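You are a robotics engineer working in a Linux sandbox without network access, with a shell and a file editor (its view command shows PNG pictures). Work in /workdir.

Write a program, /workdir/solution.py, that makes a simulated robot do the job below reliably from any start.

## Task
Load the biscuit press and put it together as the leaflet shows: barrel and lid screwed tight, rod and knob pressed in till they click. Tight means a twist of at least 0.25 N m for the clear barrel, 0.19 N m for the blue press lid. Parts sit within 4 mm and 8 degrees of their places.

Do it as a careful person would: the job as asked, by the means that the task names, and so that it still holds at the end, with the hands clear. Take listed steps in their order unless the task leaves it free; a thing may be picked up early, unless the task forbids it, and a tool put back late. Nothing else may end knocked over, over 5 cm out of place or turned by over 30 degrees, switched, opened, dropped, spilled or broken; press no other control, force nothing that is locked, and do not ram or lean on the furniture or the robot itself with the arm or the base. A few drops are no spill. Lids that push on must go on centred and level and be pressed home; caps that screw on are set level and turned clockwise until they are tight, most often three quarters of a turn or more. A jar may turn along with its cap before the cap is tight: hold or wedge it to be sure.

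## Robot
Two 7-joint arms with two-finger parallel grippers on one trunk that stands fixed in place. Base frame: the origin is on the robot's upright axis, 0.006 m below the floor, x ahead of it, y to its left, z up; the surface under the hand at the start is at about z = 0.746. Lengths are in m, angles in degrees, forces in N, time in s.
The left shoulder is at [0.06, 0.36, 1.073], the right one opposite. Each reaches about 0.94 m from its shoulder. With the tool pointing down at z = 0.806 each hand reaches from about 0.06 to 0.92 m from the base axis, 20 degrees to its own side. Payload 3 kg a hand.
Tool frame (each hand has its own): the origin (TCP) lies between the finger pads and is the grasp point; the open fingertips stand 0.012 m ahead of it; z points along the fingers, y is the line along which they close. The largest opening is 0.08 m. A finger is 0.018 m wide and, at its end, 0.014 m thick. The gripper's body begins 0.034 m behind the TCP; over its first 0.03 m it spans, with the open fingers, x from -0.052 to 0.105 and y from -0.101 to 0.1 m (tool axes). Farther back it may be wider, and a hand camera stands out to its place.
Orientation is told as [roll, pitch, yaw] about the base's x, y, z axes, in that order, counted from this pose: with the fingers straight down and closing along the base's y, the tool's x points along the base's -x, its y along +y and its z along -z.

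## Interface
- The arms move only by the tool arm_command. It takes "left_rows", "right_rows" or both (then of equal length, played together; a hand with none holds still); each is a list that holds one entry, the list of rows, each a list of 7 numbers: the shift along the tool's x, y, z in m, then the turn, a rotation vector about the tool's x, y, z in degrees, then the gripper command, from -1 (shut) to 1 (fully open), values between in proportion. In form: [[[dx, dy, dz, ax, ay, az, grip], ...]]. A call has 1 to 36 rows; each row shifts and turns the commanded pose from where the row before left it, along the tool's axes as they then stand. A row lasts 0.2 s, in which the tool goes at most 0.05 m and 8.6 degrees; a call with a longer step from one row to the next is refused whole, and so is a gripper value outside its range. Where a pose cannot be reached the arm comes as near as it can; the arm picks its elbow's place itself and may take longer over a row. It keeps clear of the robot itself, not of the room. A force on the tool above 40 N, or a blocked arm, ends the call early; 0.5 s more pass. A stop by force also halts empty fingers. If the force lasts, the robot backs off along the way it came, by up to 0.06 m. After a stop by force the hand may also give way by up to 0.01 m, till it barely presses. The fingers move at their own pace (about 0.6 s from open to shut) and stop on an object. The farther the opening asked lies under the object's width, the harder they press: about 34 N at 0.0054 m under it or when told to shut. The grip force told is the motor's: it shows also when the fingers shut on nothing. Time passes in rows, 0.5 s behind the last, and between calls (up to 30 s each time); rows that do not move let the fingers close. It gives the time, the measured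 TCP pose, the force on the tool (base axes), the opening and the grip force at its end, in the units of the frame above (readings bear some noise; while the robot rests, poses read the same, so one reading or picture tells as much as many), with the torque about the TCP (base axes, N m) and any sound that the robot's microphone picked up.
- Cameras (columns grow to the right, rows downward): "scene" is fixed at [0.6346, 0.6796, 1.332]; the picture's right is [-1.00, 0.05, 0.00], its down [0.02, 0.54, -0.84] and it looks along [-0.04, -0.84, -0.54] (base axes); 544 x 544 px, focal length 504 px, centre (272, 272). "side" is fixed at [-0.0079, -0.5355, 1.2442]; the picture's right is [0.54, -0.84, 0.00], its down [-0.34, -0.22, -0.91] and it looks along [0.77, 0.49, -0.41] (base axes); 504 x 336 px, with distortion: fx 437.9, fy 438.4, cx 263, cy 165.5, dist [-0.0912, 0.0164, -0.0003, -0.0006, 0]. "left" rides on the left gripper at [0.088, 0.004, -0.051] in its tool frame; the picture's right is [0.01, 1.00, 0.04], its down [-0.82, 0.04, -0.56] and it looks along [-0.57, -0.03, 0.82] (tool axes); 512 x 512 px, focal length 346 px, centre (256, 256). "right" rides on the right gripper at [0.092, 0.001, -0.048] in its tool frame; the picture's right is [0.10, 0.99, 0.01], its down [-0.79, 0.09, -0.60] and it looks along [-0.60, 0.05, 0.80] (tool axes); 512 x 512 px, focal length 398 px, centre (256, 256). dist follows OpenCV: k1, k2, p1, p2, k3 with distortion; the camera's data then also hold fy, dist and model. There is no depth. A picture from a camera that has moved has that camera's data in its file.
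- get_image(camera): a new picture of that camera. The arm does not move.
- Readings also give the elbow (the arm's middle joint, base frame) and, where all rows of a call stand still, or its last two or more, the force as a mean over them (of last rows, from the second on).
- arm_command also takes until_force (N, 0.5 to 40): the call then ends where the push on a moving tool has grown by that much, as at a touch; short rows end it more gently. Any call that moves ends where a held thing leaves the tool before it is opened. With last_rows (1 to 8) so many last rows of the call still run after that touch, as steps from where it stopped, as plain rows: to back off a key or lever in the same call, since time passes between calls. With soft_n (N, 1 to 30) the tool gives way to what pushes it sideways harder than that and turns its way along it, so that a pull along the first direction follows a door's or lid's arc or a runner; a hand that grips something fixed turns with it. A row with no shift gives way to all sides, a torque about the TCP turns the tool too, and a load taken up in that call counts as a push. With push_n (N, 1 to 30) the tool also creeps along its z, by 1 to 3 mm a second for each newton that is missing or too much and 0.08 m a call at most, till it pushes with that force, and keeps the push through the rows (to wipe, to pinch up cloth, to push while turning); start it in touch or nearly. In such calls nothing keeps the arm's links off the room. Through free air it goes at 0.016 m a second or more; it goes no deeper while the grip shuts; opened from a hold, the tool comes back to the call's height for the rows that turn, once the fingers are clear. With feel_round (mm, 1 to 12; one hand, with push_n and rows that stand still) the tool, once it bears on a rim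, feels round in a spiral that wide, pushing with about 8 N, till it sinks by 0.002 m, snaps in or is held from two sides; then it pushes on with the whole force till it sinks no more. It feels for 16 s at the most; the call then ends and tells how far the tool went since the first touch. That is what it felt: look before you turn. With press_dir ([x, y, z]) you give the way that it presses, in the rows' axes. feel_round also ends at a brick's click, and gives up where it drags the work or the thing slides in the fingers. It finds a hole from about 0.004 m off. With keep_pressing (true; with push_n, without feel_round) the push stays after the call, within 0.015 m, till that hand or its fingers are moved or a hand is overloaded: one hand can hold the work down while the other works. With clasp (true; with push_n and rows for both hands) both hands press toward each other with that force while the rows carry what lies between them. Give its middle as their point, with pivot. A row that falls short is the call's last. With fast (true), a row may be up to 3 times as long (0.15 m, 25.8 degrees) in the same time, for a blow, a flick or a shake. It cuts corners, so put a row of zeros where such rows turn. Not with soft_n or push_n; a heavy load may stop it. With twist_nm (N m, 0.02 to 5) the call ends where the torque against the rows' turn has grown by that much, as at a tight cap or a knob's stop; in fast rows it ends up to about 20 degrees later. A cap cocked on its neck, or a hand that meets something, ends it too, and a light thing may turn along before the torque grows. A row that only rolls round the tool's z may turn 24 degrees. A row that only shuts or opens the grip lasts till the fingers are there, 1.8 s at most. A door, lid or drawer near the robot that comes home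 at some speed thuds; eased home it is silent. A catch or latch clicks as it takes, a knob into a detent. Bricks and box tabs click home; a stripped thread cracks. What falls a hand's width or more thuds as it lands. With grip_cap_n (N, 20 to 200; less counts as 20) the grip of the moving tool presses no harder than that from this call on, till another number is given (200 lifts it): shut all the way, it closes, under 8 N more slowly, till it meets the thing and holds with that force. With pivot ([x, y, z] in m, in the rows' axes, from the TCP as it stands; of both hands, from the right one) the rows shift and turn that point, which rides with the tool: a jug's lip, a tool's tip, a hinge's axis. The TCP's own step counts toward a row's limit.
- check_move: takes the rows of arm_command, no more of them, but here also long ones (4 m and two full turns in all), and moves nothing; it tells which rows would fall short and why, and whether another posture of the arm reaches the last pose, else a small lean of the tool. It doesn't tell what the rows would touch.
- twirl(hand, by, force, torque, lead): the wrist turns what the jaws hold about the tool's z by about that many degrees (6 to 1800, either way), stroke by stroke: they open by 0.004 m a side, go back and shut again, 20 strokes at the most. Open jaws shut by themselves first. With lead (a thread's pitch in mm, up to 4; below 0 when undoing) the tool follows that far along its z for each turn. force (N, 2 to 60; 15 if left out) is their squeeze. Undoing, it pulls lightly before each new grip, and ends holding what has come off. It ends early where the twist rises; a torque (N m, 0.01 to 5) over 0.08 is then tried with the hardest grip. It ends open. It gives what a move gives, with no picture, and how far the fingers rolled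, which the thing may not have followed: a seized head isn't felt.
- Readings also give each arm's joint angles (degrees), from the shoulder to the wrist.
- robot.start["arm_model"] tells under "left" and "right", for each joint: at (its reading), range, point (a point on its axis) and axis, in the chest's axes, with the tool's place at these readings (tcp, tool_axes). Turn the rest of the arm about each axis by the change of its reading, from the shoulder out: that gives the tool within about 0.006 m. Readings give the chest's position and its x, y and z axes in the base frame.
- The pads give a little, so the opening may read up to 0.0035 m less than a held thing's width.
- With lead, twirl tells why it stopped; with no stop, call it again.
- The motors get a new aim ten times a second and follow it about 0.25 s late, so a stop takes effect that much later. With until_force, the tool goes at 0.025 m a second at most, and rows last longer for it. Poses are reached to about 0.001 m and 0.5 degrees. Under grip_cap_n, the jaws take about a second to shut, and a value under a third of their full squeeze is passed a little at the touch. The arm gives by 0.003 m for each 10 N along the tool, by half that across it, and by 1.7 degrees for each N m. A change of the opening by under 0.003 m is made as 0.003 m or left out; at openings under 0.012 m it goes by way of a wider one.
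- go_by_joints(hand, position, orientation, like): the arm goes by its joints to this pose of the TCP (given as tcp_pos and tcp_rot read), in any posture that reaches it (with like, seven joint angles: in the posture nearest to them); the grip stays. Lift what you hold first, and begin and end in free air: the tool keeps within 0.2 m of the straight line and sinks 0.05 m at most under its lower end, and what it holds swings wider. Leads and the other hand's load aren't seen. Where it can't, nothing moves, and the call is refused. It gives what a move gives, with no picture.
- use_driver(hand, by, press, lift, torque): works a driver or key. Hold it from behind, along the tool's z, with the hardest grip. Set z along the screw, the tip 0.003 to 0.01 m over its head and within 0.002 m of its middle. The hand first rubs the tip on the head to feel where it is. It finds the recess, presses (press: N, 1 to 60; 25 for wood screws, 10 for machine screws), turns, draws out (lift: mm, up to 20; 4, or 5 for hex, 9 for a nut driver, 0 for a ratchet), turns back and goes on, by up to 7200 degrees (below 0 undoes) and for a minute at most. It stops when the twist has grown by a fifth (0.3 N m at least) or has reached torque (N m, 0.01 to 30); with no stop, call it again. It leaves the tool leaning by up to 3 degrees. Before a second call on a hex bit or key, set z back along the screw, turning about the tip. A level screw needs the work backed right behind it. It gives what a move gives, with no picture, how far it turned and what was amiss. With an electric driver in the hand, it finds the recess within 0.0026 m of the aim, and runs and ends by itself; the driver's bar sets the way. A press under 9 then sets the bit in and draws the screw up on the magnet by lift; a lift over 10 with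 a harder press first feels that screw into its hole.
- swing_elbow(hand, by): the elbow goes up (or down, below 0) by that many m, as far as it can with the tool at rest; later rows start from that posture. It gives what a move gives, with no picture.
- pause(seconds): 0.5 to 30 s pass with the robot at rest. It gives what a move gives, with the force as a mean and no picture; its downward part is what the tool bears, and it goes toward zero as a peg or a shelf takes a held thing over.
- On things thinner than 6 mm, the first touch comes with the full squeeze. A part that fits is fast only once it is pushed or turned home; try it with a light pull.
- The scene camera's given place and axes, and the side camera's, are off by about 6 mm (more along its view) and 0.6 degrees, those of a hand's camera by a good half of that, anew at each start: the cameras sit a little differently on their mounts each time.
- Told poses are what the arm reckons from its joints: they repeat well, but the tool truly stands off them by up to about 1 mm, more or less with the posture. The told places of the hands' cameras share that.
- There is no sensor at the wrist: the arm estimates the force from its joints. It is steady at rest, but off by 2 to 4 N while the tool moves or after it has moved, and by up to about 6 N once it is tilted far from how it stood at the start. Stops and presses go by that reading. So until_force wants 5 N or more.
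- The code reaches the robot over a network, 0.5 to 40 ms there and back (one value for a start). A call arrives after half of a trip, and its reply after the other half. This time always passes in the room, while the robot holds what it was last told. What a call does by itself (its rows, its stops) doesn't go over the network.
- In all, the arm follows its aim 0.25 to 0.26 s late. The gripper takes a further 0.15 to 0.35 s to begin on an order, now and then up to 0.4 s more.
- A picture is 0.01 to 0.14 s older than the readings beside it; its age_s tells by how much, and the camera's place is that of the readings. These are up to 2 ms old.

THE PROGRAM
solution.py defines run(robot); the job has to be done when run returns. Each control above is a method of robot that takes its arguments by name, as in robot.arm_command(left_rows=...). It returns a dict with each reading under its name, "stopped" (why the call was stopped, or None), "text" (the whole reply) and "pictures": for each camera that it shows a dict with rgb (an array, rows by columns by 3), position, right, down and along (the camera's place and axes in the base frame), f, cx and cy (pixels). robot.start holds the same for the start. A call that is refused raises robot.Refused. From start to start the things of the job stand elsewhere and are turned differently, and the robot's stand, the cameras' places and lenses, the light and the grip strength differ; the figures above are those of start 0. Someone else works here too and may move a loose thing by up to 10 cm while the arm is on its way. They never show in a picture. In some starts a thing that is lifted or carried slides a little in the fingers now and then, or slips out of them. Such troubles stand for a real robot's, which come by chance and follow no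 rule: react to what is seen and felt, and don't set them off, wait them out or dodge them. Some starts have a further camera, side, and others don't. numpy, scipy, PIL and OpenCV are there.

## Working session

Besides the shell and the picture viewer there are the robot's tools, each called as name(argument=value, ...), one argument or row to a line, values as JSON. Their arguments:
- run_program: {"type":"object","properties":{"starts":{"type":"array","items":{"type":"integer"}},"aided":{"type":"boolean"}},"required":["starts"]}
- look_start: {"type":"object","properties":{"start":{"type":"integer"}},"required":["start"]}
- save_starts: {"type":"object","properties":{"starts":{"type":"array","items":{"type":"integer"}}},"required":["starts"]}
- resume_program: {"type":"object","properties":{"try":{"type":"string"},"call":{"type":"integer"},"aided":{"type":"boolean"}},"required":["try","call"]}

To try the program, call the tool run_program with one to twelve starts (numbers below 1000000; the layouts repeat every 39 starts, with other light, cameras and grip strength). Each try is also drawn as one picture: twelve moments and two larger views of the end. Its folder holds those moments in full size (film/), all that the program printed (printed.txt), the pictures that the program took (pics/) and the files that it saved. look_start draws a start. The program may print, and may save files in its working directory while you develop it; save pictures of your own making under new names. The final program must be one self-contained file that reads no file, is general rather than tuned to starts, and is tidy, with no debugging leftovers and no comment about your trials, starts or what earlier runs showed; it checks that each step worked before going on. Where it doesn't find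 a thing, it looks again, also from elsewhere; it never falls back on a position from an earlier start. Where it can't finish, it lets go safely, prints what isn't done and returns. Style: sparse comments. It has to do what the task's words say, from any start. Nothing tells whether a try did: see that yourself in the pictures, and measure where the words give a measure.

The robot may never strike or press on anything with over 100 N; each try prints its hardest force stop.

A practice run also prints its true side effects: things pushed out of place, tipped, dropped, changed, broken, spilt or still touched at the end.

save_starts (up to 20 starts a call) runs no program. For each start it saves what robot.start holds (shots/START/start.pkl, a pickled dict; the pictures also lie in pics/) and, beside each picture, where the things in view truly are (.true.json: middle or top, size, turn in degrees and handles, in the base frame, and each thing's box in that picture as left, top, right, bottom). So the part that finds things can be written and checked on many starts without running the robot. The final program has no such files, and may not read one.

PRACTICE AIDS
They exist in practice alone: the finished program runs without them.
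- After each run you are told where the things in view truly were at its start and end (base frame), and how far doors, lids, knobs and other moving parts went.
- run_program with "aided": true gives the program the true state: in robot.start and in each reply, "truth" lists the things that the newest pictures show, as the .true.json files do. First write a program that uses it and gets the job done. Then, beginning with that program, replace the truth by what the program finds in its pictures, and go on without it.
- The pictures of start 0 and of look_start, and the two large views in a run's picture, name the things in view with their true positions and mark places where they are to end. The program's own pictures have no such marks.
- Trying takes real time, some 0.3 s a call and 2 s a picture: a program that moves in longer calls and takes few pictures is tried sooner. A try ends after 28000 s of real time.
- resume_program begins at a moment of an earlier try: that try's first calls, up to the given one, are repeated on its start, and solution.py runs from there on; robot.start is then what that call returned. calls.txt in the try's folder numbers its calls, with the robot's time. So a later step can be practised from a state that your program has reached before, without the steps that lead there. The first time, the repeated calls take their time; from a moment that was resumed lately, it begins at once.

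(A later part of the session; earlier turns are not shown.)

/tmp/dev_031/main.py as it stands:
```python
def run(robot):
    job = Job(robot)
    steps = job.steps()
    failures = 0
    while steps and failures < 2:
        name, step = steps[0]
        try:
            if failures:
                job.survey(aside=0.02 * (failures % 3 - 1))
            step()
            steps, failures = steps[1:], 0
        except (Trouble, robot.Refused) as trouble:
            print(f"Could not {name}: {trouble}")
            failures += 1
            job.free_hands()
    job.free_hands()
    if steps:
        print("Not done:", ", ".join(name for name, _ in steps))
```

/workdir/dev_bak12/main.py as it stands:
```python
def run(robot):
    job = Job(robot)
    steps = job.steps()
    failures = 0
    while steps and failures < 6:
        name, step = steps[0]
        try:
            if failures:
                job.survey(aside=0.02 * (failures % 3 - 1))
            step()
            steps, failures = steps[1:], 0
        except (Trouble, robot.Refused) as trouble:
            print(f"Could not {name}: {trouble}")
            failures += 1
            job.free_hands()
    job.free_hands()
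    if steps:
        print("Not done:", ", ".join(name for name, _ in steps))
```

run_program(
  starts=[199,200,201,202,203,204,205,206,207,208],
  aided=true,
)

```text
start 199: the program ran to its end; ended at 1710 s after 1148 calls; force stops 0; side effects: none; picture: runs/075_start199/film.png
truly, at the start (base frame, m): press foot middle [0.624, -0.004, 0.744], turned -52.0 degrees; star disc middle [0.648, 0.161, 0.765], turned 80.0 degrees; chilled dough log middle [0.723, -0.02, 0.772], turned -152.0 degrees; white piston middle [0.805, -0.073, 0.746], turned -26.0 degrees; red dosing collar middle [0.652, -0.173, 0.74], turned 143.0 degrees; black cross handle middle [0.791, -0.197, 0.739], turned 103.0 degrees; clear barrel middle [0.769, 0.066, 0.756], turned -115.0 degrees; piston rod middle [0.645, 0.091, 0.783], turned -122.0 degrees; blue press lid middle [0.497, -0.12, 0.745], turned -4.0 degrees; blue end knob middle [0.819, 0.012, 0.741], turned -142.0 degrees; parts holder middle [0.647, 0.132, 0.747], turned -93.0 degrees; biscuit chimney middle [0.739, 0.466, 0.749], turned -116.0 degrees; biscuit fence middle [0.882, 0.295, 0.755], turned -76.0 degrees; biscuit fence middle [0.858, 0.389, 0.755], turned -76.0 degrees; biscuit rack middle [0.898, 0.349, 0.74], turned -76.0 degrees; red lollipop middle [0.943, 0.291, 0.77], turned -76.0 degrees
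truly, at the end (base frame, m): press foot middle [0.48, -0.001, 0.744], turned -80.0 degrees; star disc middle [0.48, 0.0, 0.745], turned 53.0 degrees; chilled dough log middle [0.48, -0.001, 0.788], turned -76.0 degrees; white piston middle [0.479, -0.001, 0.844], turned 38.0 degrees; red dosing collar middle [0.48, -0.001, 0.876], turned -140.0 degrees; black cross handle middle [0.479, -0.001, 0.918], turned 168.0 degrees; clear barrel middle [0.48, -0.001, 0.798], turned 40.0 degrees; piston rod middle [0.479, -0.001, 0.889], turned 160.0 degrees; blue press lid middle [0.48, -0.001, 0.853], turned 60.0 degrees; blue end knob middle [0.479, -0.001, 0.936], turned -172.0 degrees
Could not put in the piston: the piston slipped out of the fingers

start 200: the program ran to its end; ended at 1537 s after 1014 calls; force stops 0; side effects: none; picture: runs/075_start200/film.png
truly, at the start (base frame, m): press foot middle [0.695, 0.199, 0.752], turned -175.0 degrees; star disc middle [0.725, 0.111, 0.771], turned -100.0 degrees; chilled dough log middle [0.561, 0.213, 0.778], turned 69.0 degrees; white piston middle [0.642, 0.016, 0.754], turned -113.0 degrees; red dosing collar middle [0.628, -0.073, 0.749], turned 178.0 degrees; black cross handle middle [0.787, -0.052, 0.748], turned -58.0 degrees; clear barrel middle [0.689, -0.111, 0.763], turned 104.0 degrees; piston rod middle [0.741, 0.046, 0.787], turned 173.0 degrees; blue press lid middle [0.669, -0.38, 0.753], turned 85.0 degrees; blue end knob middle [0.637, -0.029, 0.75], turned -76.0 degrees; biscuit fence middle [0.744, 0.3, 0.764], turned -90.0 degrees; biscuit chimney middle [0.673, 0.366, 0.758], turned -97.0 degrees; red lollipop middle [0.801, 0.281, 0.779], turned -90.0 degrees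; biscuit fence middle [0.744, 0.395, 0.764], turned -90.0 degrees; biscuit tree middle [0.801, 0.35, 0.78], turned -90.0 degrees; parts holder middle [0.731, 0.082, 0.755], turned -74.0 degrees
truly, at the end (base frame, m): press foot middle [0.479, 0.0, 0.752], turned 127.0 degrees; star disc middle [0.479, 0.0, 0.753], turned 156.0 degrees; chilled dough log middle [0.479, 0.001, 0.792], turned -12.0 degrees; white piston middle [0.479, 0.0, 0.843], turned -86.0 degrees; red dosing collar middle [0.479, 0.0, 0.872], turned 158.0 degrees; black cross handle middle [0.479, 0.001, 0.91], turned -1.0 degrees; clear barrel middle [0.479, 0.0, 0.802], turned 122.0 degrees; piston rod middle [0.479, 0.0, 0.884], turned 93.0 degrees; blue press lid middle [0.479, 0.0, 0.851], turned 23.0 degrees; blue end knob middle [0.479, 0.0, 0.927], turned -60.0 degrees; biscuit chimney middle [0.673, 0.366, 0.758], turned -97.0 degrees

start 201: the program ran to its end; ended at 1446 s after 920 calls; force stops 0; side effects: none; picture: runs/075_start201/film.png
truly, at the start (base frame, m): press foot middle [0.796, 0.027, 0.762], turned -107.0 degrees; star disc middle [0.626, 0.359, 0.782], turned -102.0 degrees; chilled dough log middle [0.506, 0.277, 0.79], turned 96.0 degrees; white piston middle [0.612, 0.012, 0.764], turned 90.0 degrees; red dosing collar middle [0.756, -0.071, 0.759], turned 83.0 degrees; black cross handle middle [0.468, 0.187, 0.758], turned -83.0 degrees; clear barrel middle [0.745, 0.204, 0.774], turned -113.0 degrees; piston rod middle [0.617, 0.29, 0.8], turned 47.0 degrees; blue press lid middle [0.617, 0.128, 0.763], turned 96.0 degrees; blue end knob middle [0.634, 0.216, 0.759], turned -150.0 degrees; red lollipop middle [0.693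, 0.479, 0.789], turned -80.0 degrees; parts holder middle [0.622, 0.33, 0.765], turned -98.0 degrees; biscuit fence middle [0.632, 0.488, 0.774], turned -80.0 degrees; biscuit chimney middle [0.448, 0.544, 0.77], turned -103.0 degrees; biscuit tree middle [0.68, 0.548, 0.79], turned -80.0 degrees; biscuit rack middle [0.652, 0.541, 0.759], turned -80.0 degrees
truly, at the end (base frame, m): press foot middle [0.481, 0.002, 0.762], turned 159.0 degrees; star disc middle [0.481, 0.003, 0.763], turned 29.0 degrees; chilled dough log middle [0.482, 0.004, 0.805], turned 25.0 degrees; white piston middle [0.481, 0.003, 0.858], turned 44.0 degrees; red dosing collar middle [0.481, 0.003, 0.889], turned 161.0 degrees; black cross handle middle [0.481, 0.002, 0.93], turned -1.0 degrees; clear barrel middle [0.481, 0.002, 0.815], turned -150.0 degrees; piston rod middle [0.481, 0.003, 0.902], turned -28.0 degrees; blue press lid middle [0.481, 0.002, 0.867], turned -94.0 degrees; blue end knob middle [0.481, 0.003, 0.948], turned -152.0 degrees; biscuit chimney middle [0.448, 0.544, 0.77], turned -103.0 degrees; biscuit fence middle [0.632, 0.488, 0.774], turned -80.0 degrees; red lollipop middle [0.693, 0.479, 0.789], turned -80.0 degrees; parts holder middle [0.622, 0.33, 0.765], turned -98.0 degrees; biscuit fence middle [0.614, 0.584, 0.774], turned -80.0 degrees; biscuit tree middle [0.68, 0.548, 0.79], turned -80.0 degrees

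start 202: the program ran to its end; ended at 1697 s after 1141 calls; force stops 1, the hardest at 40 N; side effects: none; picture: runs/075_start202/film.png
truly, at the start (base frame, m): press foot middle [0.523, -0.253, 0.744], turned 25.0 degrees; star disc middle [0.655, 0.011, 0.764], turned -131.0 degrees; chilled dough log middle [0.74, 0.126, 0.772], turned -38.0 degrees; white piston middle [0.791, -0.181, 0.745], turned -24.0 degrees; red dosing collar middle [0.626, -0.344, 0.74], turned -168.0 degrees; black cross handle middle [0.603, -0.157, 0.739], turned -135.0 degrees; clear barrel middle [0.789, -0.04, 0.756], turned 118.0 degrees; piston rod middle [0.615, -0.058, 0.782], turned 46.0 degrees; blue press lid middle [0.688, -0.24, 0.744], turned -121.0 degrees; blue end knob middle [0.604, -0.404, 0.741], turned 34.0 degrees; parts holder middle [0.637, -0.022, 0.747], turned -122.0 degrees; biscuit chimney middle [0.674, 0.306, 0.749], turned -121.0 degrees; biscuit fence middle [0.795, 0.185, 0.755], turned -69.0 degrees; biscuit fence middle [0.761, 0.275, 0.755], turned -69.0 degrees; red lollipop middle [0.857, 0.187, 0.769], turned -69.0 degrees; biscuit tree middle [0.832, 0.252, 0.77], turned -69.0 degrees
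truly, at the end (base frame, m): press foot middle [0.483, 0.002, 0.744], turned -24.0 degrees; star disc middle [0.483, 0.001, 0.745], turned 89.0 degrees; chilled dough log middle [0.482, 0.001, 0.788], turned -111.0 degrees; white piston middle [0.483, 0.001, 0.843], turned 50.0 degrees; red dosing collar middle [0.483, 0.001, 0.876], turned -130.0 degrees; black cross handle middle [0.483, 0.001, 0.918], turned -179.0 degrees; clear barrel middle [0.483, 0.002, 0.798], turned -10.0 degrees; piston rod middle [0.483, 0.001, 0.889], turned 105.0 degrees; blue press lid middle [0.483, 0.002, 0.853], turned -45.0 degrees; blue end knob middle [0.483, 0.001, 0.936], turned 106.0 degrees; biscuit chimney middle [0.674, 0.306, 0.749], turned -121.0 degrees
Could not screw in the barrel: the lid slipped out of the fingers

start 203: the program ran to its end; ended at 1609 s after 1116 calls; force stops 0; side effects: none; picture: runs/075_start203/film.png
truly, at the start (base frame, m): press foot middle [0.299, 0.186, 0.754], turned 166.0 degrees; star disc middle [0.516, 0.179, 0.776], turned -64.0 degrees; chilled dough log middle [0.663, 0.092, 0.784], turned 144.0 degrees; white piston middle [0.43, 0.287, 0.756], turned -119.0 degrees; red dosing collar middle [0.582, -0.053, 0.751], turned 70.0 degrees; black cross handle middle [0.626, 0.159, 0.749], turned 179.0 degrees; clear barrel middle [0.466, -0.066, 0.767], turned -105.0 degrees; piston rod middle [0.524, 0.097, 0.794], turned -85.0 degrees; blue press lid middle [0.78, -0.175, 0.755], turned -39.0 degrees; blue end knob middle [0.757, 0.098, 0.751], turned 134.0 degrees; parts holder middle [0.521, 0.14, 0.757], turned -86.0 degrees; red lollipop middle [0.702, 0.397, 0.779], turned -94.0 degrees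; biscuit fence middle [0.647, 0.42, 0.765], turned -94.0 degrees; biscuit chimney middle [0.552, 0.484, 0.76], turned -137.0 degrees; biscuit tree middle [0.707, 0.465, 0.78], turned -94.0 degrees; biscuit rack middle [0.678, 0.465, 0.749], turned -94.0 degrees
truly, at the end (base frame, m): press foot middle [0.383, 0.097, 0.754], turned 101.0 degrees; star disc middle [0.383, 0.098, 0.755], turned -161.0 degrees; chilled dough log middle [0.382, 0.098, 0.8], turned 53.0 degrees; white piston middle [0.384, 0.097, 0.858], turned -55.0 degrees; red dosing collar middle [0.383, 0.097, 0.891], turned 146.0 degrees; black cross handle middle [0.384, 0.097, 0.935], turned -179.0 degrees; clear barrel middle [0.383, 0.097, 0.81], turned 160.0 degrees; piston rod middle [0.384, 0.097, 0.905], turned 173.0 degrees; blue press lid middle [0.383, 0.097, 0.867], turned -155.0 degrees; blue end knob middle [0.384, 0.097, 0.954], turned 45.0 degrees; biscuit chimney middle [0.552, 0.484, 0.76], turned -137.0 degrees; biscuit fence middle [0.647, 0.42, 0.765], turned -94.0 degrees; biscuit fence middle [0.653, 0.515, 0.765], turned -94.0 degrees; red lollipop middle [0.702, 0.397, 0.779], turned -94.0 degrees; biscuit tree middle [0.707, 0.465, 0.78], turned -94.0 degrees; biscuit rack middle [0.678, 0.465, 0.749], turned -94.0 degrees
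Could not screw in the barrel: there is no room for the hand

start 204: the program ran to its end; ended at 1502 s after 980 calls; force stops 0; side effects: none; picture: runs/075_start204/film.png
truly, at the start (base frame, m): press foot middle [0.694, 0.067, 0.75], turned 82.0 degrees; star disc middle [0.576, 0.15, 0.771], turned 134.0 degrees; chilled dough log middle [0.682, 0.232, 0.779], turned 58.0 degrees; white piston middle [0.785, -0.213, 0.752], turned 108.0 degrees; red dosing collar middle [0.785, -0.017, 0.747], turned -122.0 degrees; black cross handle middle [0.591, -0.11, 0.746], turned 147.0 degrees; clear barrel middle [0.683, -0.051, 0.762], turned -141.0 degrees; piston rod middle [0.596, 0.079, 0.79], turned -128.0 degrees; blue press lid middle [0.681, -0.171, 0.751], turned -85.0 degrees; blue end knob middle [0.498, 0.002, 0.747], turned -98.0 degrees; red lollipop middle [0.65, 0.329, 0.777], turned -98.0 degrees; biscuit fence middle [0.593, 0.357, 0.762], turned -98.0 degrees; biscuit tree middle [0.66, 0.401, 0.778], turned -98.0 degrees; parts holder middle [0.584, 0.119, 0.753], turned -73.0 degrees; biscuit rack middle [0.63, 0.403, 0.746], turned -98.0 degrees; biscuit fence middle [0.607, 0.456, 0.762], turned -98.0 degrees
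truly, at the end (base frame, m): press foot middle [0.415, -0.002, 0.75], turned 68.0 degrees; star disc middle [0.415, -0.002, 0.751], turned 150.0 degrees; chilled dough log middle [0.415, 0.0, 0.795], turned -5.0 degrees; white piston middle [0.415, -0.002, 0.852], turned 179.0 degrees; red dosing collar middle [0.415, -0.002, 0.885], turned -47.0 degrees; black cross handle middle [0.414, -0.002, 0.928], turned 180.0 degrees; clear barrel middle [0.415, -0.002, 0.806], turned -74.0 degrees; piston rod middle [0.415, -0.002, 0.899], turned 155.0 degrees; blue press lid middle [0.415, -0.002, 0.862], turned 36.0 degrees; blue end knob middle [0.415, -0.002, 0.947], turned -143.0 degrees; biscuit chimney middle [0.518, 0.492, 0.757], turned -71.0 degrees; biscuit fence middle [0.593, 0.357, 0.762], turned -98.0 degrees; biscuit fence middle [0.607, 0.456, 0.762], turned -98.0 degrees; red lollipop middle [0.65, 0.329, 0.777], turned -98.0 degrees; biscuit tree middle [0.66, 0.401, 0.778], turned -98.0 degrees; biscuit rack middle [0.63, 0.403, 0.746], turned -98.0 degrees

start 205: the program ran to its end; ended at 1473 s after 965 calls; force stops 0; side effects: none; picture: runs/075_start205/film.png
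truly, at the start (base frame, m): press foot middle [0.575, -0.247, 0.743], turned 93.0 degrees; star disc middle [0.66, 0.018, 0.763], turned 49.0 degrees; chilled dough log middle [0.82, 0.098, 0.77], turned -118.0 degrees; white piston middle [0.656, -0.242, 0.744], turned -6.0 degrees; red dosing collar middle [0.727, -0.275, 0.739], turned -44.0 degrees; black cross handle middle [0.76, -0.184, 0.738], turned -58.0 degrees; clear barrel middle [0.668, 0.177, 0.754], turned -166.0 degrees; piston rod middle [0.638, -0.046, 0.78], turned -128.0 degrees; blue press lid middle [0.658, -0.165, 0.743], turned -151.0 degrees; blue end knob middle [0.816, 0.005, 0.74], turned -108.0 degrees; biscuit fence middle [0.774, 0.272, 0.755], turned -105.0 degrees; red lollipop middle [0.827, 0.238, 0.77], turned -105.0 degrees; biscuit chimney middle [0.715, 0.382, 0.75], turned -71.0 degrees; biscuit tree middle [0.845, 0.307, 0.771], turned -105.0 degrees; parts holder middle [0.651, -0.009, 0.746], turned -109.0 degrees; biscuit rack middle [0.816, 0.313, 0.739], turned -105.0 degrees
truly, at the end (base frame, m): press foot middle [0.483, 0.002, 0.743], turned 60.0 degrees; star disc middle [0.483, 0.001, 0.744], turned -90.0 degrees; chilled dough log middle [0.484, 0.002, 0.785], turned 166.0 degrees; white piston middle [0.482, 0.002, 0.838], turned 67.0 degrees; red dosing collar middle [0.483, 0.001, 0.869], turned 32.0 degrees; black cross handle middle [0.482, 0.002, 0.91], turned -1.0 degrees; clear barrel middle [0.483, 0.002, 0.795], turned -57.0 degrees; piston rod middle [0.482, 0.002, 0.882], turned -52.0 degrees; blue press lid middle [0.483, 0.002, 0.847], turned 29.0 degrees; blue end knob middle [0.482, 0.002, 0.927], turned -136.0 degrees; biscuit chimney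 middle [0.715, 0.382, 0.75], turned -71.0 degrees

start 206: the program ran to its end; ended at 1568 s after 1031 calls; force stops 0; side effects: none; picture: runs/075_start206/film.png
truly, at the start (base frame, m): press foot middle [0.562, 0.003, 0.747], turned -67.0 degrees; star disc middle [0.52, 0.354, 0.766], turned 96.0 degrees; chilled dough log middle [0.686, 0.212, 0.774], turned 148.0 degrees; white piston middle [0.694, -0.083, 0.748], turned -31.0 degrees; red dosing collar middle [0.622, 0.065, 0.744], turned 121.0 degrees; black cross handle middle [0.645, 0.298, 0.743], turned -147.0 degrees; clear barrel middle [0.487, 0.143, 0.758], turned -74.0 degrees; piston rod middle [0.529, 0.289, 0.783], turned -114.0 degrees; blue press lid middle [0.815, 0.025, 0.748], turned -60.0 degrees; blue end knob middle [0.618, -0.035, 0.744], turned -56.0 degrees; parts holder middle [0.522, 0.327, 0.75], turned -79.0 degrees; press leaflet middle [0.833, 0.347, 0.865], turned -85.0 degrees; red lollipop middle [0.635, 0.548, 0.774], turned -103.0 degrees
truly, at the end (base frame, m): press foot middle [0.464, -0.028, 0.747], turned -132.0 degrees; star disc middle [0.464, -0.028, 0.748], turned -104.0 degrees; chilled dough log middle [0.465, -0.029, 0.788], turned 70.0 degrees; white piston middle [0.464, -0.028, 0.84], turned 43.0 degrees; red dosing collar middle [0.464, -0.028, 0.87], turned 46.0 degrees; black cross handle middle [0.464, -0.028, 0.909], turned 170.0 degrees; clear barrel middle [0.464, -0.028, 0.798], turned -100.0 degrees; piston rod middle [0.464, -0.028, 0.882], turned 171.0 degrees; blue press lid middle [0.464, -0.028, 0.849], turned -172.0 degrees; blue end knob middle [0.464, -0.028, 0.927], turned -102.0 degrees; parts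 holder middle [0.522, 0.327, 0.75], turned -79.0 degrees; red lollipop middle [0.635, 0.548, 0.774], turned -103.0 degrees; biscuit fence middle [0.582, 0.58, 0.76], turned -103.0 degrees; biscuit chimney middle [0.472, 0.681, 0.754], turned -89.0 degrees; biscuit tree middle [0.651, 0.617, 0.775], turned -103.0 degrees; biscuit rack middle [0.622, 0.621, 0.744], turned -103.0 degrees

start 207: the program ran to its end; ended at 1649 s after 1120 calls; force stops 0; side effects: none; picture: runs/075_start207/film.png
truly, at the start (base frame, m): press foot middle [0.576, -0.524, 0.742], turned 120.0 degrees; star disc middle [0.773, -0.167, 0.761], turned -101.0 degrees; chilled dough log middle [0.727, -0.041, 0.768], turned 28.0 degrees; white piston middle [0.587, -0.334, 0.744], turned -154.0 degrees; red dosing collar middle [0.861, -0.174, 0.739], turned 66.0 degrees; black cross handle middle [0.641, -0.425, 0.738], turned -178.0 degrees; clear barrel middle [0.82, -0.326, 0.753], turned -123.0 degrees; piston rod middle [0.738, -0.223, 0.777], turned 148.0 degrees; blue press lid middle [0.46, -0.366, 0.743], turned 38.0 degrees; blue end knob middle [0.622, -0.368, 0.739], turned -152.0 degrees
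truly, at the end (base frame, m): press foot middle [0.482, -0.004, 0.742], turned 125.0 degrees; star disc middle [0.482, -0.004, 0.743], turned -99.0 degrees; chilled dough log middle [0.482, -0.004, 0.782], turned 94.0 degrees; white piston middle [0.482, -0.004, 0.833], turned -52.0 degrees; red dosing collar middle [0.482, -0.003, 0.862], turned -143.0 degrees; black cross handle middle [0.483, -0.004, 0.901], turned 179.0 degrees; clear barrel middle [0.482, -0.004, 0.792], turned -170.0 degrees; piston rod middle [0.482, -0.004, 0.875], turned -141.0 degrees; blue press lid middle [0.482, -0.004, 0.842], turned -35.0 degrees; blue end knob middle [0.482, -0.004, 0.918], turned -80.0 degrees
Could not lay in the star disc: the disc did not lie flat in the foot

start 208: the program ran to its end; ended at 1544 s after 1042 calls; force stops 0; side effects: none; picture: runs/075_start208/film.png
truly, at the start (base frame, m): press foot middle [0.581, 0.057, 0.744], turned -118.0 degrees; star disc middle [0.515, 0.209, 0.765], turned -65.0 degrees; chilled dough log middle [0.59, 0.196, 0.772], turned 68.0 degrees; white piston middle [0.396, 0.001, 0.746], turned 27.0 degrees; red dosing collar middle [0.609, 0.262, 0.741], turned 7.0 degrees; black cross handle middle [0.575, -0.154, 0.74], turned 4.0 degrees; clear barrel middle [0.742, 0.17, 0.756], turned -90.0 degrees; piston rod middle [0.502, 0.14, 0.782], turned 131.0 degrees; blue press lid middle [0.699, -0.123, 0.745], turned 16.0 degrees; blue end knob middle [0.653, 0.131, 0.741], turned 136.0 degrees; red lollipop middle [0.649, 0.448, 0.77], turned -123.0 degrees; biscuit chimney middle [0.51, 0.525, 0.751], turned -37.0 degrees; biscuit fence middle [0.611, 0.496, 0.755], turned -123.0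 degrees; parts holder middle [0.511, 0.179, 0.747], turned -103.0 degrees; biscuit tree middle [0.687, 0.507, 0.771], turned -123.0 degrees; biscuit rack middle [0.662, 0.521, 0.74], turned -123.0 degrees
truly, at the end (base frame, m): press foot middle [0.498, -0.003, 0.744], turned -169.0 degrees; star disc middle [0.499, -0.003, 0.745], turned 138.0 degrees; chilled dough log middle [0.499, -0.003, 0.787], turned 3.0 degrees; white piston middle [0.497, -0.003, 0.842], turned 99.0 degrees; red dosing collar middle [0.498, -0.003, 0.874], turned -68.0 degrees; black cross handle middle [0.497, -0.003, 0.916], turned -1.0 degrees; clear barrel middle [0.498, -0.003, 0.798], turned 167.0 degrees; piston rod middle [0.497, -0.003, 0.887], turned 24.0 degrees; blue press lid middle [0.498, -0.003, 0.852], turned 30.0 degrees; blue end knob middle [0.497, -0.003, 0.934], turned 61.0 degrees; biscuit chimney middle [0.51, 0.525, 0.751], turned -37.0 degrees; red lollipop middle [0.649, 0.448, 0.77], turned -123.0 degrees; biscuit fence middle [0.611, 0.496, 0.755], turned -123.0 degrees; biscuit tree middle [0.687, 0.507, 0.771], turned -123.0 degrees; biscuit rack middle [0.662, 0.521, 0.74], turned -123.0 degrees; biscuit fence middle [0.663, 0.577, 0.755], turned -123.0 degrees
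Could not put in the piston: the fingers missed the piston
```

```bash
cd /workdir && sed -n 480,890p dev/task.py; cat dev/main.py
```

```text
            raise Trouble(f"the {part.name} does not go in")
        if part.name == "disc":  # it is too thin to be guided in
            arm.align(raised(entry, arm.pose[2, 3] - entry[2, 3]))
        self.release(arm, 0.01)
        self.enrol(part)
        arm.nudge(Z * (self.summit() + 0.05 - arm.pose[2, 3]), step=0.015)

    def sink(self, arm, entry, pattern):
        """Lowers the held part from the entry pose as far as the fingers can go, feeling for the way in."""
        part, = arm.load
        threaded = part.name in THREADED
        depth = self.summit() + part.length / 2 - (self.seat(part) + 0.002 if threaded else self.seat(part, True))
        if part.name in ("disc", "dough", "piston"):
            depth = min(depth, lowest(finger_boxes(0), entry) - self.summit() - (0.004 if part.name == "dough" else 0.001))
        elif part.name == "collar":
            depth = entry[2, 3] + 0.028 - self.summit()
        slack = mm(10) - 0.0045 if threaded else 0.004
        goal, hops, ledge = raised(entry, -depth), iter(pattern), np.inf
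        for _ in range(45):
            if (hop := next(hops, None)) is None:
                break
            aim = shift(hop) @ goal
            arm.trim(raised(aim, max(0, arm.pose[2, 3] - goal[2, 3] - 0.0015)))
            if part.name == "rod" and not self.enters_hub(arm, raised(aim, depth - 0.005)):
                arm.nudge(Z * 0.009)
                continue
            arrived = arm.lower(aim)
            short = arm.pose[2, 3] - goal[2, 3]
            if short < ledge - 0.004:
                goal, hops, ledge = aim, iter(pattern[1:]), short
            if arrived or short < slack or threaded and short < min(ledge - 0.0013, slack + 0.002):
                return True
            ledge = max(ledge, short)
            arm.nudge(Z * 0.005)
        return False

    def caught(self, arm):
        """Whether the held part's thread has taken hold right at the rim: the press then comes up with it."""
        self.plan.watch(arm.other, top_of(self.press[-1]), arm.other.sign * BEARINGS[1])
        arm.nudge(Z * 0.004)
        try:
            return self.astray(self.view(arm.other), 0.012)[2] > 0.004
        finally:
            arm.lower(raised(arm.pose, -0.01))

    def enters_hub(self, arm, goal):
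        """The piston yields on the soft dough, so only the camera tells whether the rod pushes it down."""
        piston = self.parts["piston"]
        arm.lower(goal)
        view = self.side_view(self.view(arm.other))
        return fit([piston], [view], [0.001, 0.001, 0.005, 0, 0, 0, 0], cover=arm.load).motion[2, 3] > -0.002

    def check(self, part):
        arm, watcher = self.roles()
        if part.name == "disc":
            views = self.circle_round(arm, part, tool_pose(part.centre, -30 * arm.sign), 0.07)
        else:
            views = self.side_views(watcher, part.centre)
        nominal = part.pose
        pose, score = self.refined(part, views)
        part.pose = nominal if part not in self.scene.marks() else pose
        if score < 0.29:
            self.press.remove(part)
            raise Trouble(f"the {part.name} is not in its place")
        return views

    def look_over_press(self, arm):
        top = max(self.press, key=lambda part: top_of(part)[2])
        self.locate_press(arm, self.circle_round(arm, top, tool_pose(top.centre, -30 * arm.sign)))

    # Work for two hands

    def roles(self):
        """The arm that works on the press, and the one that holds it."""
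        self.withdraw()
        arm = max(self.arms, key=lambda one: one.sign * self.press[0].centre[1])
        return arm, arm.other

    def holds(self, holder, point, yaws=SIDEWAYS, tilts=(88,)):
        options = []
        for yaw, tilt in itertools.product(yaws, tilts):
            tool = pads_at(point, yaw * holder.sign, tilt)
            options.append((0.7 * abs(yaw - yaws[0]) + 3 * abs(tilt - tilts[0]), holder, [backed(tool, 0.09), backed(tool, 0.04), tool]))
        return options

    @contextlib.contextmanager
    def steadied(self, holder, part, height, width, yaws=SIDEWAYS, tilts=(88,), back=0):
        """Holds the press from the side at that height."""
        opening = min(OPEN, mm(width) + 0.04)
        poses = self.plan.go(self.holds(holder, [*part.centre[:2], height], yaws, tilts), opening, self.press, alone=True)[1]
        astray = self.astray(self.view(holder), 0.012)
        if abs(astray[2]) > 0.006:
            raise Trouble("the press is not at the height it should be")
        start, near, tool = shift(astray * [1, 1, 0]) @ poses
        holder.move(near, step=0.02)
        self.reach(holder, backed(tool, back), start)
        try:
            for _ in range(3):
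                if self.grip(holder, part, width):
                    break
                holder.jaws(opening)
                holder.nudge(Z * 0.0015)
            else:
                raise Trouble(f"the {part.name} could not be held")
            yield
        finally:
            holder.aim = holder.pose
            holder.jaws(opening)
            holder.move(backed(holder.aim, 0.09), step=0.02)

    @contextlib.contextmanager
    def enclosed(self, arm, part, yaws, tilt, span):
        """Has the open fingers round a part of the press, midway in a stroke."""
        opening = 2 * part.radius + 0.02
        options = []
        for yaw in yaws:
            tool = pads_at(top_of(part) - Z * mm(FITTINGS[part.name].depth), yaw * arm.sign, tilt)
            above = raised(tool, max(0.035, self.summit() - tool[2, 3] - 0.015))
            options.append((abs(yaw - yaws[0]), arm, [above, *[turn(Z * span * share, part.centre) @ tool for share in (0, 0.5, -0.5)]]))
        above, middle = self.plan.go(options, opening, self.press)[1][:2]
        self.reach(arm, middle, above)
        try:
            yield middle
        finally:
            arm.load, arm.aim = {}, arm.pose
            arm.jaws(opening)
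            arm.nudge(Z * (above[2, 3] - middle[2, 3]), step=0.02)

    def screw(self, arm, part, middle, span, turned=0, holder=None):
        """Turns the part clockwise, stroke by stroke: until it is tight against the holder, or without one until it is nearly home."""
        def at(angle, depth=0):
            return turn(Z * angle, part.centre) @ raised(middle, -depth - sunk)

        def twist():
            return abs(holder.reading("torque")[2] - slack)

        sunk = strains = 0
        for _ in range(18):
            arm.jaws(2 * part.radius + 0.02)
            angle = (middle[:3, :3] @ between(middle, arm.pose)[1])[2]
            arm.aim = arm.pose
            arm.move(*[at(a) for a in np.linspace(angle, span / 2, int(abs(span / 2 - angle) / 8) + 2)[1:]])
            slack = holder and holder.reading("torque")[2]
            if not self.grip(arm, part):
                raise Trouble(f"the fingers missed the {part.name}")
            arm.move(at(span / 2, 0.003))
            level, angle, bound = arm.pose[2, 3], span / 2, False
            while angle > 8 - span / 2 and not bound:
                pace = 8 if turned < 500 else 3
                if arm.move(*[at(a, 0.003 + PITCH * (span / 2 - a) / 360) for a in np.arange(angle - pace, -span / 2 - 1, -pace)], twist_nm=0.4):
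                    break
                bound = not holder
                for step in range(12 * bool(holder)):
                    arm.move(turn(Z * -1.5, part.centre) @ arm.aim)
                    if twist() > max(TIGHT - 0.04 * strains, 0.4):  # a weak grip slips before it reaches the full twist
                        return sunk + level - arm.pose[2, 3]
                    if step > 3 and twist() < 0.2:
                        break
                    strains += step > 3 and twist() > 0.33
                angle = (middle[:3, :3] @ between(middle, arm.pose)[1])[2]
            sunk += level - arm.pose[2, 3]
            turned += span
            arm.nudge(Z * (arm.pose[2, 3] - arm.aim[2, 3]))
            if not holder and (bound or turned >= 720 and sunk > (0.004 if turned < 960 else 0.001)):
                return sunk
        raise Trouble(f"the {part.name} does not get tight")

    def unscrew(self, arm, axis):
        """Lifts the held part off its mate. If the other hand comes up too, the thread has taken hold and is turned back."""
        start = arm.aim = arm.pose
        level = arm.other.pose[2, 3]
        stroke = [turn(Z * angle, axis) @ raised(start, 0.003) for angle in range(0, 31, 5)]
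        for _ in range(12):
            arm.move(raised(start, 0.015), step=0.003)
            if arm.other.pose[2, 3] < level + 0.002:
                break
            arm.move(*stroke, step=0.003)
            arm.jaws(arm.width + 0.014)
            arm.move(*stroke[::-1])
            arm.jaws(0)
            level = arm.other.pose[2, 3]
        arm.nudge(Z * 0.03, step=0.005)

    def tighten_barrel(self):
        foot, barrel = self.parts["foot"], self.parts["barrel"]
        arm, holder = self.roles()
        self.look_over_press(arm)
        # The foot is too low to be held on the table, so the press is lifted for the last turn.
        options = [(500 * lift + cost, *option) for lift in (0.055, 0.08, 0.11, 0.15, 0.2)
                   for cost, *option in self.holds(holder, foot.centre + Z * lift)]
        lift = self.plan.rank(options, OPEN, self.press, alone=True)[0][1][-1][2, 3] - foot.centre[2] + 0.005
        with self.enclosed(arm, barrel, (-90, -75, -105), 0, 120) as middle:
            self.screw(arm, barrel, middle, 120)
            barrel.pose[2, 3], middle[2, 3] = self.seat(barrel), arm.pose[2, 3]
            arm.load = {part: np.linalg.solve(arm.pose, part.pose) for part in self.press}
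            try:
                arm.move(raised(arm.pose, 0.01), raised(middle, lift), step=0.02)
                arm.load = {}
                with self.steadied(holder, foot, foot.centre[2], 57):
                    self.screw(arm, barrel, arm.pose, 80, 720, holder)
            finally:
                arm.load = {}
                if arm.gripping():
                    landing = raised(arm.pose, middle[2, 3] - arm.pose[2, 3])
                    arm.trim(raised(landing, 0.03), step=0.02)
                    arm.lower(raised(landing, -0.01))
                for part in self.press:
                    part.pose = shift([*part.centre[:2], self.seat(part)])

    def holding_barrel(self, holder):
        barrel = self.parts["barrel"]
        return self.steadied(holder, barrel, top_of(barrel)[2] - mm(10) - 0.02, 46, *BARREL_HOLD)

    def tighten_lid(self):
        lid = self.parts["lid"]
        arm, holder = self.roles()
        self.look_over_press(arm)
        with self.enclosed(arm, lid, LID_YAWS, LID_TILT, 80) as middle, self.holding_barrel(holder):
            self.screw(arm, lid, middle, 80, 0, holder)
        lid.pose[2, 3] = self.seat(lid)

    def try_lid(self):
        """The barrel's ends look alike, but only one takes the lid's thread: over the other the lid slides right home."""
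        barrel, lid = self.parts["barrel"], self.parts["lid"]
        self.set_down(self.take(barrel, lying_too=True), self.work_spots(barrel, [lid]))
        press, self.press[:] = self.press[:], [barrel]
        try:
            self.look_over_press(self.roles()[0])
            arm = self.take(lid, arms=[holder.other for holder in self.holders(barrel.centre, [barrel, lid])])
            home = lid.centre * [1, 1, 0]
            self.present(arm, barrel)
            entries = [self.entry(arm, barrel, yaw * arm.sign) for yaw in LID_YAWS]
            options = [(10 * rank, arm, [raised(entry, 0.03), entry, turn(Z * 30, barrel.centre) @ entry])
                       for rank, entry in enumerate(entries)]
            entry = self.plan.go(options, arm.width, [barrel])[1][1]
            with self.holding_barrel(arm.other):
                arm.trim(shift([0.006, 0, 0.008]) @ entry, step=0.01)
                arm.lower(shift([0.006, 0, -0.008]) @ entry)
                rim = arm.pose[2, 3]
                arm.nudge(Z * 0.005)
                arm.trim(raised(entry, arm.pose[2, 3] - entry[2, 3]))
                arm.lower(raised(entry, -0.015))
                before, sunk = -1, rim - arm.pose[2, 3]
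                while before + 0.001 < sunk < mm(10) - 0.002:
                    arm.feel_in()
                    before, sunk = sunk, rim - arm.pose[2, 3]
                self.unscrew(arm, barrel.centre)
        finally:
            self.press[:] = press
        if sunk > mm(10) - 0.002:
            barrel.pose = barrel.pose @ turn(X * 180)
        barrel.reversible = sunk < 0.001
        self.set_down(arm, [home])
        if barrel.reversible:
            raise Trouble("the lid did not go onto the barrel")

    def click(self, arm, part, top):
        """Presses a part home with shut fingertips, while the other hand takes the load off the dough."""
        # Turned askew to the holder, the hand passes beside the holder's camera.
        tools = [tool_pose(top + Z * 0.022, heading(-arm.other.pose[:3, 2]) + askew) for askew in (42, -42)]
        above = self.plan.go([(0, arm, [raised(tool, 0.03), tool]) for tool in tools], 0, self.press, alone=True)[1][1]
        arm.trim(above, step=0.015)
        arm.lower(raised(above, -0.02))
        level = arm.pose[2, 3]
        for _ in range(12):
            arm.nudge(-Z * 0.002, step=0.001)
            if self.rig.clicks or abs(arm.reading("force")[2]) > 35 or level - arm.pose[2, 3] > 0.0035:
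                break
        arm.move(raised(above, 0.04), step=0.015)
        part.pose[2, 3] = self.seat(part, not self.rig.clicks)

    @contextlib.contextmanager
    def perched(self, holder):
        """Rests the held piston on the barrel's rim, which bears more than the fingers can; yields how far it moved."""
        home = holder.pose
        up, aside = Z * (mm(20) + 0.006), mm(17) * unit(home[:3, 2] * [-1, -1, 0])
        holder.move(shift(up) @ home, shift(up + aside) @ home, step=0.004)
        holder.lower(shift(aside + Z * mm(15)) @ home)
        try:
            yield aside + Z * mm(20)
        finally:
            holder.trim(shift(up + aside + Z * 0.004) @ home, step=0.004)
            for hop in sorted(square(2, 0.0008), key=np.linalg.norm):
                holder.trim(shift(up + hop) @ home, step=0.004)
                if holder.lower(shift(hop + Z * 0.005) @ home):
                    break
                holder.nudge(Z * 0.005)
            holder.lower(shift(hop) @ home)

    # The job

    def stand_foot(self):
        foot = self.parts["foot"]
        self.touch_table(next(self.scene.free_spots((0.5, 0))))
        arm = self.take(foot)
        self.set_down(arm, self.work_spots(foot, self.parts.values()))
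        for each in (arm, arm.other):
            self.calibrate(each)
        self.press.append(foot)

    def fit_disc(self):
        disc = self.parts["disc"]
        views = self.add("disc")
        # The star's edges in the two pictures coincide on the disc's seat only if it lies flat.
        patch = square(22, mm(0.5)) + top_of(disc)
        overlap = max(np.corrcoef([np.linalg.norm(sample(view.grain, view.project(patch + Z * rise)), axis=1) for view in views])[0, 1]
                      for rise in np.linspace(-0.003, 0.003, 13))
        rise = self.disc_rise() if overlap > 0.36 else np.inf
        if abs(rise) < 0.004:
            return
        self.press.remove(disc)
        if rise > 0:
            self.tip_out_disc(heading(leaning(disc, views, disc.centre + Z * 0.007, [27], 0.0015, self.press)[:3, 2]))
        raise Trouble("the disc did not lie flat in the foot")

    def disc_rise(self):
        """How far above the disc's place in the foot the fingertips come to rest."""
        disc = self.parts["disc"]
        top = np.array([*self.parts["foot"].centre[:2], self.seat(disc) + disc.length / 2])
        return self.feel_level(top, 0.007) - top[2]

    def tip_out_disc(self, low_side):
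        """A cocked disc jams when it is pressed, so it is let out just over the table."""
        foot, disc = self.parts["foot"], self.parts["disc"]
        home, disc.pose = foot.centre * [1, 1, 0], self.scene.resting(disc, disc.pose)
        arm = self.pick(foot, Approach((-20, -10, 0), 0, low_side + np.arange(-60, 61, 15)), self.arms)
        tilts = np.linspace(0, 110, 8) + np.degrees(np.arcsin(arm.pose[2, 0]))
        options = [(25 * rank + 1000 * height, arm, [tool_pose(spot + Z * (self.scene.table + height), yaw, tilt) for tilt in tilts])
                   for rank, spot in zip(range(3), self.scene.free_spots((0.48, 0.2 * arm.sign)))
                   for yaw in YAWS for height in (0.06, 0.09, 0.12)]
        with contextlib.suppress(Cramped):
            poses = self.plan.go(options, arm.width)[1]
            arm.move(*poses, swing=5)
            arm.move(*poses[::-1])
        disc.pose = self.scene.resting(disc, shift(foot.centre))
        self.set_down(arm, [home])
        if self.disc_rise() > -0.004:
            self.enrol(disc)

    def fit_barrel(self):
        if self.parts["barrel"].reversible:
            self.try_lid()
        self.add("barrel")
        self.tighten_barrel()

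    def fit_rod(self):
        rod = self.parts["rod"]
        self.add("rod")
        for support in (lambda _: contextlib.nullcontext(0), self.perched):
            arm, holder = self.roles()
            with self.steadied(holder, self.parts["piston"], self.scene.table + mm(115) + 0.011, 20), support(holder) as moved:
                self.click(arm, rod, top_of(rod) + moved)
            if self.rig.clicks:
                return
        raise Trouble("the rod did not click")

    def fit_lid(self):
        self.add("lid")
        self.tighten_lid()

    def fit_knob(self):
        knob = self.parts["knob"]
        self.add("knob")
        arm, holder = self.roles()
        with self.steadied(holder, self.parts["rod"], self.scene.table + mm(161.5), 12, tilts=(92,), back=0.002):
            self.click(arm, knob, top_of(knob))
        if not self.rig.clicks:
            raise Trouble("the knob did not click")
        self.check(knob)

    def free_hands(self):
        for arm in self.arms:
            load = list(arm.load)
            if load and arm.gripping():
                with contextlib.suppress(Trouble):
                    self.plan.park(arm.other)
                with contextlib.suppress(Trouble):
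                    self.set_down(arm)
            if arm.load and arm.gripping():
                with contextlib.suppress(Trouble):
                    arm.lower(raised(arm.pose, self.scene.table - load[0].surface()[:, 2].min()))
                self.release(arm)
            for part in load:
                part.pose = self.scene.resting(part, part.pose)
            arm.load = {}
        with contextlib.suppress(Trouble):
            self.withdraw()

    def withdraw(self):
        upper, lower = sorted(self.arms, key=lambda one: -one.pose[2, 3])
        with contextlib.suppress(Cramped):
            self.plan.park(upper)
        self.plan.park(lower)
        self.plan.park(upper)

    def steps(self):
        return [
            ("look over the table", self.survey),
            ("stand the foot", self.stand_foot),
            ("lay in the star disc", self.fit_disc),
            ("screw in the barrel", self.fit_barrel),
            ("load the dough", lambda: self.add("dough")),
            ("put in the piston", lambda: self.add("piston")),
            ("click in the rod", self.fit_rod),
            ("screw on the lid", self.fit_lid),
            ("slip on the collar", lambda: self.add("collar")),
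            ("slip on the handle", lambda: self.add("handle")),
            ("click on the knob", self.fit_knob),
        ]


def run(robot):
    job = Job(robot)
    steps = job.steps()
    failures = 0
    while steps and failures < 8:
        name, step = steps[0]
        try:
            if failures:
                job.survey(aside=0.02 * (failures % 3 - 1))
            step()
            steps, failures = steps[1:], 0
        except (Trouble, robot.Refused) as trouble:
            print(f"Could not {name}: {trouble}")
            failures += 1
            job.free_hands()
    job.free_hands()
    if steps:
        print("Not done:", ", ".join(name for name, _ in steps))
```

```bash
cd /workdir && ls runs | tail -12 && ls runs/075_start199 && cat tools/ov.sh && for s in 199 200 201 202 203 204 205 206 207 208; do echo "== $s: $(grep -c snap runs/075_start$s/trace.txt) snaps, $(grep -c thud runs/075_start$s/trace.txt) thuds"; cat runs/075_start$s/printed.txt | head -5; done
```

```text
073_start197
074_start197
075_start199
075_start200
075_start201
075_start202
075_start203
075_start204
075_start205
075_start206
075_start207
075_start208
calls.txt
film
film.png
log.pkl
more
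pics
printed.txt
solution.py
trace.txt
#!/bin/bash
# ov.sh RUN [FROM [TO]]: overview of a trace
sed -n "/${2:-STEP}/,/${3:-^SEAT}/p" /workdir/runs/$1/trace.txt | grep -vE '^  \.|^   side|fit sight|fit fit_press|enters_hub|^ <|^ > (surv|pick)' | sed 's/\[[0-9, ]*\] moved/mv/; s/ rot 0.0//; s/ grow [-0-9.]*%//' | awk '/fit refined/{h=$0; next} {if(h!="" && $1!="SIGHT") print h; h=""; print}' | cut -c1-${W:-160}
== 199: 2 snaps, 0 thuds
Could not put in the piston: the piston slipped out of the fingers
== 200: 2 snaps, 0 thuds
== 201: 2 snaps, 0 thuds
== 202: 2 snaps, 0 thuds
Could not screw in the barrel: the lid slipped out of the fingers
== 203: 2 snaps, 0 thuds
Could not screw in the barrel: there is no room for the hand
== 204: 2 snaps, 0 thuds
== 205: 2 snaps, 0 thuds
== 206: 2 snaps, 0 thuds
== 207: 2 snaps, 0 thuds
Could not lay in the star disc: the disc did not lie flat in the foot
== 208: 2 snaps, 0 thuds
Could not put in the piston: the fingers missed the piston
```

```bash
cd /workdir && cat dev/core.py
```

```text
"""Loads and assembles the biscuit press with two arms, guided by the hand cameras."""
import collections
import contextlib
import functools
import itertools

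import cv2
import numpy as np
from scipy import ndimage
from scipy.spatial import cKDTree
from scipy.spatial.transform import Rotation

X, Y, Z = np.eye(3)
OPEN = 0.08
TABLE = 0.746
MOUNT_SLACK = 0.003, 0.35  # how far a hand camera may be off its told place and axes


class Trouble(Exception):
    """A step did not work out."""


class Cramped(Trouble):
    """The hand has no room or no reach for a move."""


class Misjudged(Trouble):
    """A close look shows a part lying otherwise than was thought."""


class Slipped(Trouble):
    """A part has left the fingers."""


# Poses are 4 x 4 matrices in the base frame; angles are in degrees.

def unit(v):
    return v / np.maximum(np.linalg.norm(v, axis=-1, keepdims=True), 1e-12)


def shift(v):
    pose = np.eye(4)
    pose[:3, 3] = v
    return pose


def turn(vector, about=(0, 0, 0)):
    pose = np.eye(4)
    pose[:3, :3] = cv2.Rodrigues(np.radians(np.array(vector, float)))[0]
    pose[:3, 3] = about - pose[:3, :3] @ about
    return pose


def apply(pose, points):
    return points @ pose[:3, :3].T + pose[:3, 3]


def between(a, b):
    """Shift and rotation vector that lead from pose a to pose b, in a's axes."""
    step = np.linalg.solve(a, b)
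    return step[:3, 3], Rotation.from_matrix(step[:3, :3]).as_rotvec(degrees=True)


def tool_pose(point, yaw=0, tilt=0):
    """Fingers down and closing level. A positive tilt raises the camera's side."""
    return shift(point) @ turn(Z * yaw) @ turn(Y * (180 + tilt))


def raised(pose, height):
    return shift(Z * height) @ pose


def backed(tool, length):
    return tool @ shift(-Z * length)


def heading(vector):
    return np.degrees(np.arctan2(vector[1], vector[0]))


def subdivide(start, goals, step, swing):
    path = []
    for goal in goals:
        travel = goal[:3, 3] - start[:3, 3]
        spin = between(start, goal)[1]
        count = int(max(np.linalg.norm(travel) / step, np.linalg.norm(spin) / swing) - 1e-6) + 1
        path += [shift(travel * i / count) @ start @ turn(spin * i / count) for i in range(1, count + 1)]
        start = goal
    return path


class Chain:
    """Kinematics of one arm, for many postures at once."""

    REST = np.array([0, 0, 0, 120, 0, 60, -45.0])

    def __init__(self, model, start):
        chest = shift(start["chest position"])
        chest[:3, :3] = np.transpose(start["chest axes"])
        tool = shift(model["tcp"])
        tool[:3, :3] = np.transpose(model["tool_axes"])
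        self.tool = chest @ tool
        self.points = apply(chest, np.array(model["point"]))
        self.axes = unit(np.array(model["axis"]) @ chest[:3, :3].T)
        self.at = np.array(model["at"])
        self.low, self.high = np.transpose(model["range"]) + [[8], [-8]]
        self.low[3], self.low[4], self.high[4] = 42, -125, 125  # elbow not quite stretched, wrist not flipped

    def forward(self, joints):
        pose = np.tile(np.eye(4), (len(joints), 1, 1))
        points, axes = [], []
        for point, axis, angle in zip(self.points, self.axes, np.radians(joints - self.at).T):
            points.append(pose[:, :3, :3] @ point + pose[:, :3, 3])
            axes.append(pose[:, :3, :3] @ axis)
            link = np.tile(np.eye(4), (len(joints), 1, 1))
            link[:, :3, :3] = Rotation.from_rotvec(angle[:, None] * axis).as_matrix()
            link[:, :3, 3] = point - link[:, :3, :3] @ point
            pose = pose @ link
        return pose @ self.tool, np.stack(points, 1), np.stack(axes, 1)

    def solve(self, goals, rounds=36):
        """Joint angles for each goal, and by how much they miss it."""
        goals = np.reshape(goals, (-1, 4, 4))
        joints = np.tile(self.REST, (len(goals), 1))
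        for i in range(rounds):
            tool, points, axes = self.forward(joints)
            spin = Rotation.from_matrix(goals[:, :3, :3] @ tool[:, :3, :3].transpose(0, 2, 1)).as_rotvec()
            error = np.hstack([goals[:, :3, 3] - tool[:, :3, 3], 0.2 * spin])
            rates = np.concatenate([np.cross(axes, tool[:, None, :3, 3] - points), 0.2 * axes], 2)
            jacobian = rates.transpose(0, 2, 1)
            relax = np.radians(self.REST - joints)[..., None] * (0.15 if i < rounds - 6 else 0)
            relax[:, 6] = 0
            step = relax + rates @ np.linalg.solve(jacobian @ rates + 2e-4 * np.eye(6),
                                                   error[..., None] - jacobian @ relax)
            step = np.degrees(step[..., 0])
            joints += step / np.maximum(1, np.abs(step).max(1, keepdims=True) / 20)
            joints[:, :6] = np.clip(joints[:, :6], self.low[:6], self.high[:6])
        joints[:, 6] = (joints[:, 6] - self.REST[6] + 180) % 360 - 180 + self.REST[6]
        overwound = np.abs(joints[:, 6] - joints[:, 6].clip(self.low[6], self.high[6]))
        return joints, np.linalg.norm(error, axis=1) + 0.0012 * overwound


class Arm:
    def __init__(self, rig, side):
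        self.rig, self.side = rig, side
        self.sign = 1 if side == "left" else -1
        self.chain = Chain(rig.reply["arm_model"][side], rig.reply)
        self.aim = self.pose
        self.opening = OPEN
        self.load = {}  # held parts, with their poses in the tool frame
        picture = rig.reply["pictures"][side]
        self.eye = apply(np.linalg.inv(self.pose), np.array(picture["position"]))
        self.along = picture["along"] @ self.pose[:3, :3]
        self.pitch = np.degrees(np.arctan2(-self.along[0], self.along[2]))
        self.mount_error, self.mount_slack = np.zeros(6), MOUNT_SLACK

    def reading(self, name):
        return np.array(self.rig.reply[f"{self.side}_{name}"])

    @property
    def pose(self):
        roll, pitch, yaw = self.reading("tcp_rot")
        return shift(self.reading("tcp_pos")) @ turn(Z * yaw) @ turn(Y * pitch) @ turn(X * roll) @ turn(Y * 180)

    @property
    def width(self):
        return float(self.reading("gripper_width"))

    @property
    def other(self):
        return next(arm for arm in self.rig.arms if arm is not self)

    def squeeze(self):
        """The grip force, read a few times over, as a light one flickers."""
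        forces = []
        for _ in range(3):
            self.play([self.aim] * 2)
            forces.append(self.reading("finger_force"))
        return np.median(forces)

    def gripping(self):
        return self.squeeze() > 0.4 and self.width > 0.002

    def check_load(self):
        if self.load and not self.gripping():
            raise Slipped(f"the {list(self.load)[-1].name} slipped out of the fingers")

    def play(self, poses, **options):
        grip = float(min(1, 2 * self.opening / OPEN - 1))
        rows = [[*np.concatenate(between(a, b)).tolist(), grip] for a, b in zip([self.aim, *poses], poses)]
        self.aim = poses[-1]
        return self.rig.command(**{f"{self.side}_rows": [rows]}, **options)

    def follow(self, path, **options):
        """Plays one row per pose; returns False if the arm stopped early."""
        alarms = 0
        while path:
            piece, path = path[:36], path[36:]
            if self.play(piece, **options):
                continue
            alarms += 1  # a light grip on a soft part gives false ones
            if "left the tool" not in str(self.rig.reply["stopped"]) or alarms > 12:
                return False
            self.check_load()
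            left = [np.linalg.norm(np.hstack(between(self.aim, pose)) * np.repeat([300, 1], 3)) for pose in piece]
            path = subdivide(self.aim, piece[np.argmin(left):], 0.045, 8.5) + path
        return True

    def move(self, *goals, step=0.045, swing=8.4, **options):
        return self.follow(subdivide(self.aim, goals, step, swing), **options)

    def nudge(self, vector, **options):
        return self.move(shift(vector) @ self.aim, **options)

    def trim(self, goal, **options):
        """Moves by what the readings show to be left, which takes out the arm's lag."""
        self.aim = self.pose
        return self.move(goal, **options)

    def align(self, goal):
        for _ in range(6):
            if np.linalg.norm((self.pose - goal)[:2, 3]) > 0.00035:
                self.trim(goal)

    def relax(self):
        """Takes up the usual posture again if the elbow has wandered off; only for use in free air."""
        robot, usual = self.rig.robot, self.chain.solve(self.pose)[0][0]
        if np.abs(self.reading("joint angles") - usual).max() > 25:
            with contextlib.suppress(robot.Refused):
                self.rig.reply = robot.go_by_joints(hand=self.side, position=self.reading("tcp_pos").tolist(),
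                                                    orientation=self.reading("tcp_rot").tolist(), like=usual.tolist())
                self.aim = self.pose

    def lower(self, goal):
        """Goes gently down to the goal; returns False if the tool comes to bear on something first."""
        while not self.trim(goal, step=0.002, until_force=5) and self.pose[2, 3] > goal[2, 3] + 0.0015:
            level = self.pose[2, 3]
            self.nudge(-Z * 0.003, step=0.001)  # the force reading alone gives false alarms
            if level - self.pose[2, 3] < 0.0013:
                self.nudge(Z * 0.003)
                return False
        return True

    def feel_in(self):
        """Presses down and circles until the held part sinks onto the one below."""
        self.follow([self.aim] * 10, push_n=8, feel_round=5, press_dir=(-self.pose[2, :3]).tolist())
        self.aim = self.pose

    def jaws(self, opening):
        self.opening = min(opening, OPEN)
        return self.follow([self.aim])

    def view(self):
        self.follow([self.aim])  # a picture is older than its pose, so the arm has to be at rest
        picture = self.rig.robot.get_image(camera=self.side)["pictures"][self.side]
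        return View(picture, self.pose, self.width, self.mount_error)


class Rig:
    def __init__(self, robot):
        self.robot, self.reply = robot, robot.start
        self.clicks = 0
        self.arms = [Arm(self, "left"), Arm(self, "right")]

    def command(self, **arguments):
        self.reply = self.robot.arm_command(**arguments)
        self.clicks += any(word in str(self.reply.get("heard")) for word in ("snap", "click"))
        cut = self.reply["stopped"] or any("out of reach" in key for key in self.reply)
        for arm in self.arms:
            for part, grip in arm.load.items():
                part.pose = arm.pose @ grip
            if cut:
                arm.aim = arm.pose
        return not cut
```

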